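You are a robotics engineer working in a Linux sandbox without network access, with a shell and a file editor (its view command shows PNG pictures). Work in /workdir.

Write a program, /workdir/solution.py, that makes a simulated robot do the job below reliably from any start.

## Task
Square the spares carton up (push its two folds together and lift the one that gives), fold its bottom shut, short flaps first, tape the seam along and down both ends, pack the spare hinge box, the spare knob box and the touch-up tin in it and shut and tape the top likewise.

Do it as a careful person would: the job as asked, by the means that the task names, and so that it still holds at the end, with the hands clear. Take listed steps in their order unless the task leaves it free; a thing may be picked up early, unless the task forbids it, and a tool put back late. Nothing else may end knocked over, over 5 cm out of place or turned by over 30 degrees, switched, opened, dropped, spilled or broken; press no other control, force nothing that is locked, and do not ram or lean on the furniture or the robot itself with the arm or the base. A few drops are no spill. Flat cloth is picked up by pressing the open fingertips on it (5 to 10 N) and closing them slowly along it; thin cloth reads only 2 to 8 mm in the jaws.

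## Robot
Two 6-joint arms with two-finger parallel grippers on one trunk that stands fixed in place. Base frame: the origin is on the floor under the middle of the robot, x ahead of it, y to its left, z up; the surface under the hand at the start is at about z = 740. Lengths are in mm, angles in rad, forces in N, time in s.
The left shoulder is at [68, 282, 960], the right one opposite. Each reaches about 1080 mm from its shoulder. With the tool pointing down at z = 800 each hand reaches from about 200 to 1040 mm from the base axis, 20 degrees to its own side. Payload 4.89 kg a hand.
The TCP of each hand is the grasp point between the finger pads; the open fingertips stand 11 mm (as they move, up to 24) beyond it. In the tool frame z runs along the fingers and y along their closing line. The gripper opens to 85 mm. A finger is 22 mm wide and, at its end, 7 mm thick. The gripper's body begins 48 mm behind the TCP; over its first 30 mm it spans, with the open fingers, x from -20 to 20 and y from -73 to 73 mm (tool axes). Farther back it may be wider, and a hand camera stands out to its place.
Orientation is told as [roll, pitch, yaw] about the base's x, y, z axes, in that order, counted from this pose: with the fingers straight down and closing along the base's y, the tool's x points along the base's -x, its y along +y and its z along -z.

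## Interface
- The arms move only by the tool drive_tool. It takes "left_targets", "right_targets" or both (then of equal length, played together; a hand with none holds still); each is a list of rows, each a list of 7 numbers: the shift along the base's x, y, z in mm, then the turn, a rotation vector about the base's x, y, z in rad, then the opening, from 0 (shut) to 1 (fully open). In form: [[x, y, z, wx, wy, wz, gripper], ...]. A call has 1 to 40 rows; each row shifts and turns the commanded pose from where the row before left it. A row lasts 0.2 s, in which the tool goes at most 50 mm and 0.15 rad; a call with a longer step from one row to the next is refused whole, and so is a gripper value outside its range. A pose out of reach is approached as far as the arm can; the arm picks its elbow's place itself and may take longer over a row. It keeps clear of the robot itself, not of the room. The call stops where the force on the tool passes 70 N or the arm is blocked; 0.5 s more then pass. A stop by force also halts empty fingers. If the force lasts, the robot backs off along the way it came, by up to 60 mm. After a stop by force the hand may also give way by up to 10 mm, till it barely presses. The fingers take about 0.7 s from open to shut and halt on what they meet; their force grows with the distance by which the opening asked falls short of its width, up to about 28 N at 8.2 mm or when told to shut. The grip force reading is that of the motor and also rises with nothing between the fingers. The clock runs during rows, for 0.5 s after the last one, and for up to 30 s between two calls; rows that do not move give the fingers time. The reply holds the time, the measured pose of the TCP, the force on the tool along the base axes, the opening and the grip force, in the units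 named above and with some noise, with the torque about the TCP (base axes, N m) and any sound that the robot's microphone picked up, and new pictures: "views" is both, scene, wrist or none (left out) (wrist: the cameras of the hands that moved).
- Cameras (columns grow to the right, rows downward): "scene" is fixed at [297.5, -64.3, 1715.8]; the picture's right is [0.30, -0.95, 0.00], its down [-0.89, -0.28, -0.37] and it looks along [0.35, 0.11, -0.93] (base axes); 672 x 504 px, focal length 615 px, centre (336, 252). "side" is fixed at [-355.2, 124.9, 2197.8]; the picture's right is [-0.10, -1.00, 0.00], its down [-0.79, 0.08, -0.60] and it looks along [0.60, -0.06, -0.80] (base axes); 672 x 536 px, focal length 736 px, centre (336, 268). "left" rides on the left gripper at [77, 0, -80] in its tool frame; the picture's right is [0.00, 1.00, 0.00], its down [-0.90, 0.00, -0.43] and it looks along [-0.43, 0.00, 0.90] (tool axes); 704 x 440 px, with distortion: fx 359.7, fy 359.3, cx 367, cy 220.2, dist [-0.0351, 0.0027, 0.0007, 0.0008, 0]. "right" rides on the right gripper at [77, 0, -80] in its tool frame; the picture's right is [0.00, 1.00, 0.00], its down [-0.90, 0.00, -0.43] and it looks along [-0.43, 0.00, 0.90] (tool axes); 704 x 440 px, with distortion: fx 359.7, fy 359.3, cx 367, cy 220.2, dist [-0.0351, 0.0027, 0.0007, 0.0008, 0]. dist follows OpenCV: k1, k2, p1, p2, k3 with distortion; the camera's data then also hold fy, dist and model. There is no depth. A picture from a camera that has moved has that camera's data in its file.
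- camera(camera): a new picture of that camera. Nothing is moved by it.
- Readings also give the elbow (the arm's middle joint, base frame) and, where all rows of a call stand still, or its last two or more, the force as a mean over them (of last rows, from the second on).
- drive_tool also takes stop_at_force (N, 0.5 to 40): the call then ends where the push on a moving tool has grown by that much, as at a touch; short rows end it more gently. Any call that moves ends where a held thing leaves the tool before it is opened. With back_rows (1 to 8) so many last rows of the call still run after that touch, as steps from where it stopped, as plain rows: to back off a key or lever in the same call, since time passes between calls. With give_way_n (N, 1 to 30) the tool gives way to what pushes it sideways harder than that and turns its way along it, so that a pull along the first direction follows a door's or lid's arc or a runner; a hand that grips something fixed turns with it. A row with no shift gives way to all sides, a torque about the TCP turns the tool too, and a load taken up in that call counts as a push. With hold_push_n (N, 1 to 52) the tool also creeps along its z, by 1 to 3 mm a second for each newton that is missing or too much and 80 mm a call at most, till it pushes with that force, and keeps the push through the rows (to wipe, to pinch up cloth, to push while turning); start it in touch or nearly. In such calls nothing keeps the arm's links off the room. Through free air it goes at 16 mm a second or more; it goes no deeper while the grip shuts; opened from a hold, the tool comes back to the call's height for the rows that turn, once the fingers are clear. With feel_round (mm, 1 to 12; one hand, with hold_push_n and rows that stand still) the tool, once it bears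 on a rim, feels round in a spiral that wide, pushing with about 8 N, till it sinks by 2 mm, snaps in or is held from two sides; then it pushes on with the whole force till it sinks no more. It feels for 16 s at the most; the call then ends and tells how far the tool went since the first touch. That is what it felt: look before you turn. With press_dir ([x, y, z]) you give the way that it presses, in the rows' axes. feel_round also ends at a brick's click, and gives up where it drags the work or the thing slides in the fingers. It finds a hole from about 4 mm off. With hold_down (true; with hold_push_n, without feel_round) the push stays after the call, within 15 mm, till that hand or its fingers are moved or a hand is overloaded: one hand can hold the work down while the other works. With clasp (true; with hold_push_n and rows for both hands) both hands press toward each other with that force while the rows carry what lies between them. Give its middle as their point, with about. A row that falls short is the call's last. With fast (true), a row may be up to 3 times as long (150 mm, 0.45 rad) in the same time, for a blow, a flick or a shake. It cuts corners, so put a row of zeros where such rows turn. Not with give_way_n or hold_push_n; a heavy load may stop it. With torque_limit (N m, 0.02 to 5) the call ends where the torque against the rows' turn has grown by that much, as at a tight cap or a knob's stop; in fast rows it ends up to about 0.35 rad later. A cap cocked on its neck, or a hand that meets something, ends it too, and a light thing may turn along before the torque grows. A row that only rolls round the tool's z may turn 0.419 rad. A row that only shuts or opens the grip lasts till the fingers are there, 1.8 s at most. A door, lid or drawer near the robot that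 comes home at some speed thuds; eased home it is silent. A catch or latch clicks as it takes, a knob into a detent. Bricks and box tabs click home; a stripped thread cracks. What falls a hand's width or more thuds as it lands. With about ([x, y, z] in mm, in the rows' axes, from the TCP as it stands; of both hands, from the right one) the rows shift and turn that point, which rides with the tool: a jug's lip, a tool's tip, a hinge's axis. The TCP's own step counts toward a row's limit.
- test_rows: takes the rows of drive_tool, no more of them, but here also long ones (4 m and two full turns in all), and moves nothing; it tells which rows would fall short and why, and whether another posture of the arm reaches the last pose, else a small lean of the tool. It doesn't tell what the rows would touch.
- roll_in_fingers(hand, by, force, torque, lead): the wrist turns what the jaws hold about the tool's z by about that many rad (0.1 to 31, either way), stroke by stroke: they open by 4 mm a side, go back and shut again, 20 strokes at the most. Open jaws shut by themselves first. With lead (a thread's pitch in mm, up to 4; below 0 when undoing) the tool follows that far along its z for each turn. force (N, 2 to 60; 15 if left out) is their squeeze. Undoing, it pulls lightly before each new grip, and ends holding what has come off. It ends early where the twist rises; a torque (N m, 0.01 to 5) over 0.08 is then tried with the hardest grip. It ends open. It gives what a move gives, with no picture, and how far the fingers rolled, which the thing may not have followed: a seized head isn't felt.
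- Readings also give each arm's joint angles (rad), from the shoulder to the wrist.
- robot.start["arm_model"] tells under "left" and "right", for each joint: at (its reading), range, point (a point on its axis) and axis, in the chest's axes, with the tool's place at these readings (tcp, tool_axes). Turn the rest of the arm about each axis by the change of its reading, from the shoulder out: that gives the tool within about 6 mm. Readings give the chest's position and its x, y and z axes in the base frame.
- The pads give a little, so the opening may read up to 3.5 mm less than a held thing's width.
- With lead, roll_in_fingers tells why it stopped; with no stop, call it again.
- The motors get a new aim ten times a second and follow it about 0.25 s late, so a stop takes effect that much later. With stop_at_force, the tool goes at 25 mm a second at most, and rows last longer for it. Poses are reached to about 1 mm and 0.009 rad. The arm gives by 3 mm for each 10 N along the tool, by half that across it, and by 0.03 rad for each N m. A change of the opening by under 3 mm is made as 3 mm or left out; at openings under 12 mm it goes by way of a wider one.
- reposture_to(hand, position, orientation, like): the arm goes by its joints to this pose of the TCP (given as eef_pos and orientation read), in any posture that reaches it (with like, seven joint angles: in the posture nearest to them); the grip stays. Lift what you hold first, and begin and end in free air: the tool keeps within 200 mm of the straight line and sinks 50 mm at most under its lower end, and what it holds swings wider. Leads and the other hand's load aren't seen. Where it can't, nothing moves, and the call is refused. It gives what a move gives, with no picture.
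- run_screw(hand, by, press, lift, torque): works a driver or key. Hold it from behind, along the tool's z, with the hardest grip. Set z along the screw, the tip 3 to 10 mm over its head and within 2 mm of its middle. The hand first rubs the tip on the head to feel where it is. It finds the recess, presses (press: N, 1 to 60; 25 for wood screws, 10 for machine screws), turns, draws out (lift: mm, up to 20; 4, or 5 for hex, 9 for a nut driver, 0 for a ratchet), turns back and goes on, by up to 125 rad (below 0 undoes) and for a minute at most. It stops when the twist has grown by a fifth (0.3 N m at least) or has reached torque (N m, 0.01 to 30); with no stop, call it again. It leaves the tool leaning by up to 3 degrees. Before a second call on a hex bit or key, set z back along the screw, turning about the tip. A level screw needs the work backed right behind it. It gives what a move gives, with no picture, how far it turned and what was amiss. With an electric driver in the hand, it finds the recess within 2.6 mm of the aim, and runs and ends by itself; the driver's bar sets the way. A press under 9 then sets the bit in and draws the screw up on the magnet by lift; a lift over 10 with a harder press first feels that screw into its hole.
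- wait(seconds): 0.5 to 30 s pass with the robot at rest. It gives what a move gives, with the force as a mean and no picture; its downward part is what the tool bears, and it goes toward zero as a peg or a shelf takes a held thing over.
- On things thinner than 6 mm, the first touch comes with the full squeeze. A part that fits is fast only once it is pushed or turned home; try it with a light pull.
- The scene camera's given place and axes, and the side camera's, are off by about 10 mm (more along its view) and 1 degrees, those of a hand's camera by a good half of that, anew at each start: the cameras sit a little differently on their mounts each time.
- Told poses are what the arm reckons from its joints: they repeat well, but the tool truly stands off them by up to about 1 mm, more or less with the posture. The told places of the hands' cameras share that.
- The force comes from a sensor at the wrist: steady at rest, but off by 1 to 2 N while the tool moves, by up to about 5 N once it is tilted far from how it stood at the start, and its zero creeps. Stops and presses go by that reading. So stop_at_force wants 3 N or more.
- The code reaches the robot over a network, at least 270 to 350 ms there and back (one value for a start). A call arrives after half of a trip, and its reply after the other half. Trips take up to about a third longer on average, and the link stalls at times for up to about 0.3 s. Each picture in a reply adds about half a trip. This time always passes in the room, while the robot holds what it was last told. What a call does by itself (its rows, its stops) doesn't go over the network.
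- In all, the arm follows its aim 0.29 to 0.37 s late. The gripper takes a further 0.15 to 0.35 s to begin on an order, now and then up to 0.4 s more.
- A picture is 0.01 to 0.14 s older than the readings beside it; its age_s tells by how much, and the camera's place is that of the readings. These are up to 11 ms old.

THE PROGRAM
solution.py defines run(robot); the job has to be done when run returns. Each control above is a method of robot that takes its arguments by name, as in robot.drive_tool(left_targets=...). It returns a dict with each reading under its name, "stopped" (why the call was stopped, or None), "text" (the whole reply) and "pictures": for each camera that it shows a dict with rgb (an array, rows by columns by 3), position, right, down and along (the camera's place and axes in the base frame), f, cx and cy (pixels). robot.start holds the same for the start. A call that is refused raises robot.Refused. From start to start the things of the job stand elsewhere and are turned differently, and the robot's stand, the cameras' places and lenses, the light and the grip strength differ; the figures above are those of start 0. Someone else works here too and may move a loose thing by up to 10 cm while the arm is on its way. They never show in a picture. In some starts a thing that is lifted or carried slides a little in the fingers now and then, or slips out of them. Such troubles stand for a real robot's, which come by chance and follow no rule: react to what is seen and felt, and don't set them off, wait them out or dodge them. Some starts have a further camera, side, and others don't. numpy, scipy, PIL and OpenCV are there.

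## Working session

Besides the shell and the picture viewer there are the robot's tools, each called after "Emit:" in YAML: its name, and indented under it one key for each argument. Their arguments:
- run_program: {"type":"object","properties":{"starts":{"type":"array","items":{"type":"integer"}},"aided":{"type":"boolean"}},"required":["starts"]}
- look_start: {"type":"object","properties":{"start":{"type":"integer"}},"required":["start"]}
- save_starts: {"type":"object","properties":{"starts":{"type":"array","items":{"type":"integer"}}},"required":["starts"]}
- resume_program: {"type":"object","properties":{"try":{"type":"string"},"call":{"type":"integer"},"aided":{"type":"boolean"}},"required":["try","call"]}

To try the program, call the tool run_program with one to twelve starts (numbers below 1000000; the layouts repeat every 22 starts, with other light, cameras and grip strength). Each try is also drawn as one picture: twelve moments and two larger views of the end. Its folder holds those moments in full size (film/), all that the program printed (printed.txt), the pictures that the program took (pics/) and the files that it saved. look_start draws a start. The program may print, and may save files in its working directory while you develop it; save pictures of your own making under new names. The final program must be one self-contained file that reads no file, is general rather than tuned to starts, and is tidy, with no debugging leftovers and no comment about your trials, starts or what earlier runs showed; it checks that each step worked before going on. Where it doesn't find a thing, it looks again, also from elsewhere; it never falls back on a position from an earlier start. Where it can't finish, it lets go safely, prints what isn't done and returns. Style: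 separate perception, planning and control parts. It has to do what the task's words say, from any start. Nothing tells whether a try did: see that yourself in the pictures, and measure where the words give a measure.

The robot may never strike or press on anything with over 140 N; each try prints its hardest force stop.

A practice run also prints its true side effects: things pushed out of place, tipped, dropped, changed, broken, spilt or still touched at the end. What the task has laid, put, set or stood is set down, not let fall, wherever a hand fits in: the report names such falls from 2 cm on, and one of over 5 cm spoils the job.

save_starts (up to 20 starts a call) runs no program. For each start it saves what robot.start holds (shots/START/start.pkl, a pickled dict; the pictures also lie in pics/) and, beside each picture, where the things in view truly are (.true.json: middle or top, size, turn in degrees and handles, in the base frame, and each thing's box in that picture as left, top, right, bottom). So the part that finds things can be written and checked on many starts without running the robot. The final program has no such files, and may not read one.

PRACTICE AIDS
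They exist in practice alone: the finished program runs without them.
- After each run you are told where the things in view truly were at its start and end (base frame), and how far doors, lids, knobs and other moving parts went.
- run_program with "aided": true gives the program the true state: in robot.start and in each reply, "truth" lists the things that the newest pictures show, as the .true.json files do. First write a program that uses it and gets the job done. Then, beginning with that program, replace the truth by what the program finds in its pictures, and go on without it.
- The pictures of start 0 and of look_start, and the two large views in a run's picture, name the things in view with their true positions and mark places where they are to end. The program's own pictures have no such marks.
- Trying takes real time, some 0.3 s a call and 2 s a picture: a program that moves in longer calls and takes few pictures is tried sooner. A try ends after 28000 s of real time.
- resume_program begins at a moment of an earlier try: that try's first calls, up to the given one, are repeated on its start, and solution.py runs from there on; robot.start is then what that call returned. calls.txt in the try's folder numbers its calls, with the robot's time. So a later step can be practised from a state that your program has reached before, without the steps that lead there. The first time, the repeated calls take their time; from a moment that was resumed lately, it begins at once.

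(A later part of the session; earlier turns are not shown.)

```bash
cd /workdir; wc -l src/*.py; cat b.sh; cat dev/edit.py
```

```text
   216 src/a_geometry.py
   524 src/b_perception.py
   530 src/c_planning.py
   483 src/d_control.py
   354 src/e_job.py
    76 src/x_dev.py
  2183 total
#!/bin/bash
cd /workdir; cat src/a_geometry.py src/b_perception.py src/c_planning.py src/d_control.py src/e_job.py "$@" > solution.py; python3 -m py_compile solution.py
def sub(f,a,b):
    s=open(f).read(); assert s.count(a)==1,(f,a[:80],s.count(a)); open(f,'w').write(s.replace(a,b))
def between(f,a,z,b):
    s=open(f).read(); assert s.count(a)==1,(f,a,s.count(a)); i=s.index(a); j=s.index(z,i+1) if z else len(s); open(f,'w').write(s[:i]+b+s[j:])
G,P,C,J,B,XD=['/workdir/src/'+n+'.py' for n in ('a_geometry','c_planning','d_control','e_job','b_perception','x_dev')]
```

```bash
cd /workdir; cat src/a_geometry.py
```

```text
"""Square a flat carton up, shut and tape its bottom, pack three things, shut and tape its top.

The file has five parts: geometry, perception, planning, control and the job itself.
Lengths are in mm, forces in N, and angles in rad unless a name or comment says degrees.
"""
import itertools
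import math
from typing import NamedTuple, Optional

import cv2
import numpy as np
from scipy.optimize import least_squares
from scipy.spatial.transform import Rotation

# ======================================================================================
# Geometry
# ======================================================================================

X, Y, Z = np.eye(3)
HANDS = ("left", "right")
TABLE_Z = 740.0
TOOL_DOWN = np.diag([-1.0, 1.0, -1.0])  # the tool's axes at orientation [0, 0, 0]
rad, deg = math.radians, math.degrees

# The carton, measured between its creases.
LENGTH, WIDTH, BOARD = 240.0, 170.0, 3.5
SHORT_CREASE, LONG_CREASE = 47.0, 51.0  # from the middle of the walls
FLAP = 85.0
HALF_OPEN = LONG_CREASE + FLAP  # from the middle of the walls to the edge of an open flap
HALF_SHUT = LONG_CREASE + BOARD  # ... to the outside of a shut one
HALF_WIDE = WIDTH / 2 + BOARD

# The tape gun in its own frame: x from the handle to the nose, z up as it lies on its side.
GUN_HEIGHT = 29.0  # of the frame's origin over the table
ROLLER, ROLLER_RADIUS = np.array([141.5, -50.5, 0.0]), 12.0
ROLL, ROLL_RADIUS = np.array([36.6, 10.0, 0.0]), 54.0
HANDLE, HANDLE_WIDTH = np.array([-56.0, -16.5, 0.0]), 23.3


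class Thing(NamedTuple):
    """Something that lies loose on the table."""
    name: str
    length: float
    width: float
    height: float
    middle: float = 0.0  # how far its middle lies along its length from its frame's origin


HINGE_BOX = Thing("spare hinge box", 100.0, 54.0, 40.0)
KNOB_BOX = Thing("spare knob box", 85.0, 52.0, 40.0)
TIN = Thing("touch-up tin", 52.0, 52.0, 42.0)
ITEMS = (HINGE_BOX, KNOB_BOX, TIN)
GUN = Thing("tape gun", 307.0, 125.0, 58.0)
CARTON = Thing("carton", LENGTH + WIDTH, 2 * HALF_OPEN, 12.0, WIDTH / 2)  # as it lies flat


class Form(NamedTuple):
    """How the opened carton is at one stage of the job. Angles are in degrees."""
    middle: float  # the height of the middle of its walls
    top: float
    upper: tuple = (0, 0)  # how far the short and the long flaps are bent in
    lower: tuple = (0, 0)
    lying: bool = False  # on a long wall, with the upper flaps toward the robot
    skew: float = 90.0  # between its walls


SPRUNG, SHUT = (90, 46), (90, 90)
TUBES = tuple(Form(HALF_WIDE, 7 + WIDTH * math.sin(rad(skew)), lying=True, skew=skew) for skew in range(40, 80, 5))
UPTURNED_OPEN = Form(HALF_OPEN, 2 * HALF_OPEN)
UPTURNED_FOLDED = UPTURNED_OPEN._replace(upper=SPRUNG)
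UPTURNED_SHUT = Form(HALF_OPEN, HALF_OPEN + HALF_SHUT, upper=SHUT)
ON_ITS_SIDE = Form(HALF_WIDE, 2 * HALF_WIDE, lower=SHUT, lying=True)
UPRIGHT_OPEN = Form(HALF_SHUT, HALF_SHUT + HALF_OPEN, lower=SHUT)
UPRIGHT_FOLDED = UPRIGHT_OPEN._replace(upper=SPRUNG)
UPRIGHT_SHUT = Form(HALF_SHUT, 2 * HALF_SHUT, SHUT, SHUT)


class Trouble(Exception):
    """A step did not work."""


def other_hand(hand):
    return HANDS[1 - HANDS.index(hand)]


def unit(v):
    v = np.asarray(v, float)
    return v / np.linalg.norm(v)


def turn(axis, angle):
    return Rotation.from_rotvec(unit(axis) * angle).as_matrix()


def turn_between(R_from, R_to):
    """The rotation vector that takes one orientation to another."""
    return Rotation.from_matrix(R_to @ R_from.T).as_rotvec()


def turn_onto(a, b):
    """The shortest turn that takes one direction to another."""
    return Rotation.align_vectors([b], [a])[0].as_matrix()


def angle_between(a, b):
    return math.acos(np.clip(unit(a) @ unit(b), -1, 1))


def axes(z, x):
    """The orientation with this z axis, and its x axis as near to the given one as can be."""
    z = unit(z)
    x = unit(x - z * (x @ z))
    return np.column_stack([x, np.cross(z, x), z])


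def wrap(angle, period=2 * math.pi):
    return (angle + period / 2) % period - period / 2


class Pose(NamedTuple):
    """A tool's or thing's place and axes, and the opening of a tool's fingers (None: as it is)."""
    p: np.ndarray
    R: np.ndarray
    g: Optional[float] = None

    def moved(self, shift):
        return self._replace(p=self.p + shift)

    def backed(self, distance):
        return self.moved(-self.R[:, 2] * distance)

    def opened(self, g):
        return self._replace(g=g)

    def then(self, inner):
        """A pose given in this pose's frame, in the frame that this one is given in."""
        return Pose(self.p + self.R @ inner.p, self.R @ inner.R, inner.g)

    def inverse(self):
        return Pose(-self.p @ self.R, self.R.T)


class Site:
    """A frame on the table top. e1 points along its yaw, e2 to the left of that."""

    def __init__(self, origin, yaw):
        self.origin = np.array([origin[0], origin[1], TABLE_Z])
        self.yaw = float(yaw)
        self.e1 = np.array([math.cos(yaw), math.sin(yaw), 0.0])
        self.e2 = np.cross(Z, self.e1)
        self.R = np.column_stack([self.e1, self.e2, Z])

    def at(self, a, b, z=0.0):
        return self.origin + self.e1 * a + self.e2 * b + Z * z

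    def world(self, points):
        return self.origin + np.asarray(points, float) @ self.R.T

    def local(self, points):
        return (np.asarray(points, float) - self.origin) @ self.R

    def shifted(self, a, b, yaw=0.0):
        return Site(self.at(a, b), self.yaw + yaw)

    def towards(self, other, share):
        return Site(self.origin + (other.origin - self.origin) * share,
                    self.yaw + wrap(other.yaw - self.yaw) * share)

    def distance(self, other):
        return float(np.linalg.norm(self.origin - other.origin))

    def is_near(self, other, distance, degrees):
        return self.distance(other) <= distance and abs(wrap(self.yaw - other.yaw)) <= rad(degrees)


class Block(NamedTuple):
    """A box to keep clear of."""
    middle: np.ndarray
    R: np.ndarray
    half: np.ndarray

    @staticmethod
    def on(site, low, high):
        low, high = np.array(low, float), np.array(high, float)
        return Block(site.world((low + high) / 2), site.R, (high - low) / 2)

    def gap(self, spheres):
        d = np.abs((spheres[:, :3] - self.middle) @ self.R) - self.half
        outside = np.linalg.norm(np.maximum(d, 0), axis=1) + np.minimum(d.max(axis=1), 0)
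        return float((outside - spheres[:, 3]).min())

    def depths(self, eye, rays):
        """How far each ray from a point goes before it meets the box; infinite if it passes."""
        walls = (np.outer((-1, 1), self.half)[:, None] - (eye - self.middle) @ self.R) / (rays @ self.R + 1e-9)
        near, far = walls.min(axis=0).max(axis=1), walls.max(axis=0).min(axis=1)
        return np.where((0 < near) & (near < far), near, np.inf)


def carton_panels(form):
    """The outer faces of the carton's walls and flaps in its site's frame, four corners each."""
    foot = np.array([[-LENGTH, -WIDTH, 0], [LENGTH, -WIDTH, 0]]) / 2
    corners = np.vstack([foot, foot[::-1] + turn(Z, rad(form.skew)) @ X * WIDTH])
    panels = []
    for side, (a, b) in enumerate(zip(corners, np.roll(corners, -1, axis=0))):
        along = unit(b - a)
        out, crease = np.cross(along, Z), SHORT_CREASE if side % 2 else LONG_CREASE
        ends = np.array([a - along * 2, b + along * 2]) + out * BOARD
        panels.append([*(ends - Z * crease), *(ends[::-1] + Z * crease)])
        for up, bends in ((Z, form.upper), (-Z, form.lower)):
            bend = rad(bends[1 - side % 2])
            root = np.array([a, b]) + up * crease + (out * math.cos(bend) + up * math.sin(bend)) * BOARD
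            panels.append([*root, *(root[::-1] + (up * math.cos(bend) - out * math.sin(bend)) * FLAP)])
    roll = turn(X, math.pi / 2) if form.lying else np.eye(3)
    return np.array(panels) @ roll.T + Z * form.middle
```

```bash
cd /workdir; cat src/e_job.py
```

```text
# ======================================================================================
# The job: looking round
# ======================================================================================

class Scout:
    """Takes the cameras to where they are needed, and keeps track of where things are."""

    def __init__(self, arms, eyes):
        self.arms, self.eyes = arms, eyes
        self.table = None
        self.places = {}  # thing -> site at which it was last seen or left
        self.carton_look = None  # the last look at the opened carton, and the arms' reply at that time

    def note(self, thing, site):
        self.places[thing] = site
        self.arms.blocks[thing] = thing_block(thing, site)

    def forget(self, thing):
        self.places.pop(thing, None)
        self.arms.blocks.pop(thing, None)

    def blocks_but(self, thing):
        return [block for name, block in self.arms.blocks.items() if name not in (thing, "table")]

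    def set_table(self, table):
        self.table = table
        self.arms.blocks.update(furniture(table), table=table_block(table))

    def look_down(self, hand, target, distance, right):
        """Puts a hand's camera over a point, with the other hand out of the way."""
        self.arms.rest(other_hand(hand))
        poses = overhead_poses(hand, target, distance, right)
        self.arms.travel({hand: first_free(hand, poses, self.arms.blocks.values())})

    def lookout_views(self, hand):
        """Views from above of one part of the table after another."""
        for along, back in LOOKOUTS[hand]:
            self.look_down(hand, self.table.at(along, back), 440, self.table.e2)
            yield self.eyes.view(hand)

    def find_table(self):
        """The table's near corner, roughly, from the first two cameras that agree on it."""
        def views():
            yield self.eyes.view("scene")
            self.look_down("left", AHEAD.at(60, 60), 500, -X)
            yield self.eyes.view("left")
            self.arms.rest()
            yield from (self.eyes.view(camera) for camera in self.eyes.fixed_cameras[1:])
            self.look_down("right", AHEAD.at(160, 0), 500, Y)
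            yield self.eyes.view("right")

        seen = []
        for view in views():
            sighting = locate([view], TABLE_SHAPE, AHEAD, 250, rad(12))
            trace_table(sighting)
            if sighting.score >= TABLE_SHAPE.enough:
                if any(sighting.site.is_near(other, 60, 4) for other in seen):
                    return sighting.site
                seen.append(sighting.site)
        raise Trouble("the table's corner was not found")

    def survey(self):
        """Finds the table, calibrates the hands' cameras, and notes roughly where everything lies."""
        self.arms.move({hand: pose.moved(Z * max(0, 1150 - pose.p[2])) for hand, pose in self.arms.aim.items()})
        self.arms.rest()
        self.set_table(self.find_table())
        overhead, oblique = [], []
        for hand in HANDS:
            overhead += self.lookout_views(hand)
            for pose in calibration_poses(hand, self.table):
                if pose_clearance({hand: pose}, self.arms.blocks.values()) >= 20:
                    self.arms.travel({hand: pose})
                    oblique.append(self.eyes.view(hand))
        views = self.eyes.calibrate(overhead + oblique)
        self.set_table(locate(views, TABLE_SHAPE, self.table, 40, rad(3)).site)
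        for thing in (*ITEMS, GUN, CARTON):
            sighting = max((search(view, thing, self.table) for view in views[:len(overhead)]),
                           key=lambda sighting: sighting.score)
            trace_seen("survey", thing, sighting)
            if sighting.score >= FAINT * SHAPES[thing].enough:
                self.note(thing, sighting.site)

    def guesses(self, thing):
        """Where a thing may be: where it was last, then wherever it seems to be from one lookout after another."""
        if thing in self.places:
            yield self.places[thing]
        self.forget(thing)
        for view in itertools.chain(*map(self.lookout_views, HANDS[::-1] if thing is GUN else HANDS)):
            sighting = search(view, thing, self.table)
            trace_seen("lookout", thing, sighting)
            if sighting.score >= FAINT * SHAPES[thing].enough:
                yield sighting.site

    def approach(self, thing, hand, hover):
        """Takes the hand to the pose hover(site) at a thing and looks, until the thing is where the hand expects it."""
        self.arms.rest(other_hand(hand))
        for site in self.guesses(thing):
            for _ in range(4):
                self.note(thing, site)
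                pose = hover(site)
                if pose_clearance({hand: pose}, self.blocks_but(thing)) < 0:
                    break
                self.arms.travel({hand: pose})
                site, score = sighting = locate([self.eyes.view(hand)], SHAPES[thing], site, 110, SWINGS[thing])
                trace_seen("close", thing, sighting)
                if score < SHAPES[thing].enough:
                    break
                self.note(thing, site)
                wanted = hover(site)
                if np.linalg.norm(wanted.p - pose.p) < 15 and np.linalg.norm(turn_between(pose.R, wanted.R)) < 0.15:
                    return site
        self.forget(thing)
        raise Trouble(f"the {thing.name} was not found")

    def sees_packed(self, item, site):
        """Whether the left hand's camera, from over the carton at this site, shows the item inside."""
        place, foot = packing_place(site, item)
        sighting = locate([self.eyes.view("left")], SHAPES[item].lifted(foot), place, (45, 70), SWINGS[item])
        trace_seen("packed", item, sighting)
        return sighting.score >= FAINT * SHAPES[item].enough

    def observe_carton(self, forms, hands=HANDS):
        """Looks at the opened carton from its ends: the form that it has of those given, its site, and the views."""
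        if self.carton_look and self.carton_look[0] is self.arms.reply and self.carton_look[1][0] in forms:
            return self.carton_look[1]
        site, tallest = self.places[CARTON], max(forms, key=lambda form: form.top)
        for higher in (0, 90, 0):
            self.arms.blocks[CARTON] = carton_block(site, tallest)
            blocks = self.arms.blocks.values()
            self.arms.travel({hand: first_free(hand, end_view_poses(hand, site, tallest, higher), blocks) for hand in hands})
            views = [self.eyes.view(hand) for hand in hands]
            form, sighting = locate_carton(views, forms, site)
            trace_carton(views, forms, site, form, sighting)
            if sighting.score >= CARTON_SEEN:
                expected, site = site, sighting.site
                self.places[CARTON], self.arms.blocks[CARTON] = site, carton_block(site, form)
                if site.is_near(expected, 35, 10):
                    self.carton_look = self.arms.reply, (form, site, views)
                    return form, site, views
        raise Trouble("the carton is not as it should be at this step")


# ======================================================================================
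# The job: its steps
# ======================================================================================

class Job:
    """Each step first looks how far things have got, so that it can be begun again after trouble."""

    def __init__(self, robot):
        self.arms = Arms(robot)
        self.scout = Scout(self.arms, Eyes(robot))
        self.turning_site = self.taping_site = None
        self.held = None  # the thing in a hand
        self.gun_home = self.gun_left_at = None
        self.carton_opened = False

    def steps(self):
        yield "look round", self.look_round
        for _ in ITEMS:
            yield "clear the working space", self.park_an_item
        yield "square the carton up", self.square_carton
        yield "stand it bottom up", lambda: self.roll_carton(TUBES, UPTURNED_OPEN)
        yield "fold its bottom shut", lambda: self.fold_flaps(UPTURNED_OPEN, UPTURNED_FOLDED)
        yield "tape its bottom", lambda: self.tape(UPTURNED_FOLDED, UPTURNED_SHUT)
        yield "turn it over", lambda: self.roll_carton((UPTURNED_SHUT,), ON_ITS_SIDE)
        yield "turn it over", lambda: self.roll_carton((ON_ITS_SIDE,), UPRIGHT_OPEN)
        for item in ITEMS:
            yield f"pack the {item.name}", lambda item=item: self.pack(item)
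        yield "fold its top shut", lambda: self.fold_flaps(UPRIGHT_OPEN, UPRIGHT_FOLDED)
        yield "tape its top", lambda: self.tape(UPRIGHT_FOLDED, UPRIGHT_SHUT)
        yield "take the hands clear", self.arms.rest

    def look_round(self):
        self.scout.survey()
        self.turning_site, self.taping_site = choose_sites(self.scout.table)

    def grasp_for(self, item, site):
        return choose_grasp(item, site, self.scout.blocks_but(item), self.arms.aim["left"])

    def lift(self, thing, hand, load, height):
        self.held, self.arms.loads[hand] = thing, load
        del self.arms.blocks[thing]
        self.arms.shift(hand, Z * height, step=20)

    def take(self, item):
        def hover(site):
            return item_grasp_pose(self.grasp_for(item, site)[0], item, HOVER).opened(item_opening(item))

        place, _ = self.grasp_for(item, self.scout.approach(item, "left", hover))
        grip_item(self.arms, item, place)
        self.lift(item, "left", item_load(item), CARRY_HEIGHT)

    def park_held_item(self):
        item, table = self.held, self.scout.table
        place = parking_place(table, item, self.scout.blocks_but(item))
        if table.local(self.arms.aim["left"].p)[1] < 330:
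            self.arms.travel({"left": item_grasp_pose(table.shifted(PARKING_LANE, 330, math.pi), item, CARRY_HEIGHT)})
        put_item(self.arms, item, place)
        self.held = None
        self.scout.note(item, place)

    def park_an_item(self):
        """Moves the item that is easiest to take out of the working space."""
        places = self.scout.places
        waiting = [item for item in ITEMS if item not in places or not is_parked(self.scout.table, places[item])]
        if waiting:
            self.take(max(waiting, key=lambda item: (
                min(self.grasp_for(item, places[item])[1], 8) + self.scout.table.local(places[item].origin)[1] / 100
                if item in places else math.inf)))
            self.park_held_item()

    def square_carton(self):
        def hover(site):
            return first_free("left", overhead_poses("left", site.at(CARTON.middle, 0), 440, -site.e1),
                              self.arms.blocks.values())

        if self.carton_opened:
            try:
                return self.scout.observe_carton(TUBES)
            except Trouble:
                self.carton_opened = False
        for _ in range(4):
            flat = self.scout.approach(CARTON, "left", hover)
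            if flat.is_near(self.turning_site, 12, 3):
                self.carton_opened = True
                square_up(self.arms, flat)
                return self.scout.observe_carton(TUBES)
            slide_flat(self.arms, flat, self.turning_site)
            self.scout.note(CARTON, self.turning_site)
        raise Trouble("the flat carton does not slide to its place")

    def bring_carton(self, forms, goal):
        """Looks at the carton and carries it to the goal if it is not there; returns its form and site."""
        for _ in range(3):
            form, site, _ = self.scout.observe_carton(forms)
            if site.is_near(goal, 20, 4) or form in TUBES:
                return form, site
            carry_carton(self.arms, site, goal, form)
            self.scout.places[CARTON] = goal
        raise Trouble("the carton does not stay at its place")

    def roll_carton(self, before, after):
        form, site = self.bring_carton((*before, after), self.turning_site)
        if form is not after:
            quarter_turn(self.arms, site, self.turning_site, form, after)
            self.scout.places[CARTON] = self.turning_site
            if self.scout.observe_carton((form, after))[0] is not after:
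                raise Trouble("the carton did not turn with the hands")

    def fold_flaps(self, before, after):
        form, site = self.bring_carton((before, after), self.taping_site)
        if form is before:
            fold_short_flaps(self.arms, site, form.middle)
            fold_long_flaps(self.arms, site, form.middle)
            if self.scout.observe_carton((before, after))[0] is not after:
                raise Trouble("the flaps are still open")

    def pack(self, item):
        _, site = self.bring_carton((UPRIGHT_OPEN,), self.taping_site)
        if item not in self.scout.places:
            self.scout.look_down("left", site.at(0, 0, item.height), 340, site.e1)
            if self.scout.sees_packed(item, site):
                return
        self.take(item)
        pack_item(self.arms, item, site)
        self.held = None
        self.scout.forget(item)
        if not self.scout.sees_packed(item, site):
            raise Trouble(f"the {item.name} is not seen in the carton")

    def take_gun(self):
        def hover(site):
            grasp = gun_grasp_pose(site)
            return (grasp if can_grasp(grasp) else gun_drag_pose(site)).backed(60).moved(Z * 70).opened(GUN_OPENING)

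        for _ in range(3):
            gun = self.scout.approach(GUN, "right", hover)
            if self.gun_home is None or (self.gun_left_at and not gun.is_near(self.gun_left_at, 25, 15)):
                self.gun_home = self.gun_left_at = gun  # where it was found, or where someone else has put it
            within_reach = can_grasp(gun_grasp_pose(gun))
            grip_handle(self.arms, gun_grasp_pose(gun) if within_reach else gun_drag_pose(gun))
            self.gun_left_at = None
            if within_reach:
                return self.lift(GUN, "right", GUN_LOAD, 90)
            self.scout.note(GUN, drag_gun(self.arms, gun))
        raise Trouble("the tape gun stays out of reach")

    def return_gun(self):
        self.gun_left_at = gun_rest(self.gun_home)
        put_gun(self.arms, self.gun_left_at)
        self.held = None
        self.scout.note(GUN, self.gun_left_at)

    def tape(self, before, after):
        form, _ = self.bring_carton((before, after), self.taping_site)
        self.take_gun()
        form, site, _ = self.scout.observe_carton((form,), ["left"])
        if not site.is_near(self.taping_site, 25, 5):
            raise Trouble("the carton has left its place")
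        tape_seam(self.arms, site, form.middle)
        self.return_gun()
        form, site, views = self.scout.observe_carton((before, after))
        bare = bare_stretches(views, site, form.middle)
        if form is not after or bare:
            raise Trouble("the tape is missing on " + (" and ".join(bare) or "the seam"))

    def tidy_up(self):
        """After trouble: takes the hands out of the work and sets down what they hold."""
        for hand in list(self.arms.loads):
            if not self.arms.holds(hand):
                del self.arms.loads[hand]
                self.scout.places[self.held] = Site(self.arms.pose(hand).p, self.scout.places[self.held].yaw)
        if not self.arms.loads:
            self.held = None
        self.arms.draw_back()
        if self.held is GUN:
            self.return_gun()
        elif self.held:
            self.park_held_item()

    def attempt(self, name, step):
        """Tells whether a step got done within a few attempts."""
        attempts = 0.0
        while attempts < ATTEMPTS:
            try:
                step()
                return True
            except (Trouble, self.arms.robot.Refused) as trouble:
                print(f"Trouble in the step '{name}': {trouble}.")
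                attempts += 0.3 if isinstance(trouble, Slipped) else 1.0  # a slip says little about the next attempt
            for _ in range(ATTEMPTS):
                try:
                    self.tidy_up()
                    break
                except (Trouble, self.arms.robot.Refused) as trouble:
                    print(f"Trouble in letting go: {trouble}.")
            else:
                return False
        return False


ATTEMPTS = 4


def run(robot):
    job = Job(robot)
    steps = list(job.steps())
    for index, (name, step) in enumerate(steps):
        if not job.attempt(name, step):
            job.attempt(*steps[-1])
            print("Not done: " + ", ".join(dict.fromkeys(name for name, _ in steps[index:-1] or steps[-1:])) + ".")
            return
    print("The carton is packed, shut and taped.")
```

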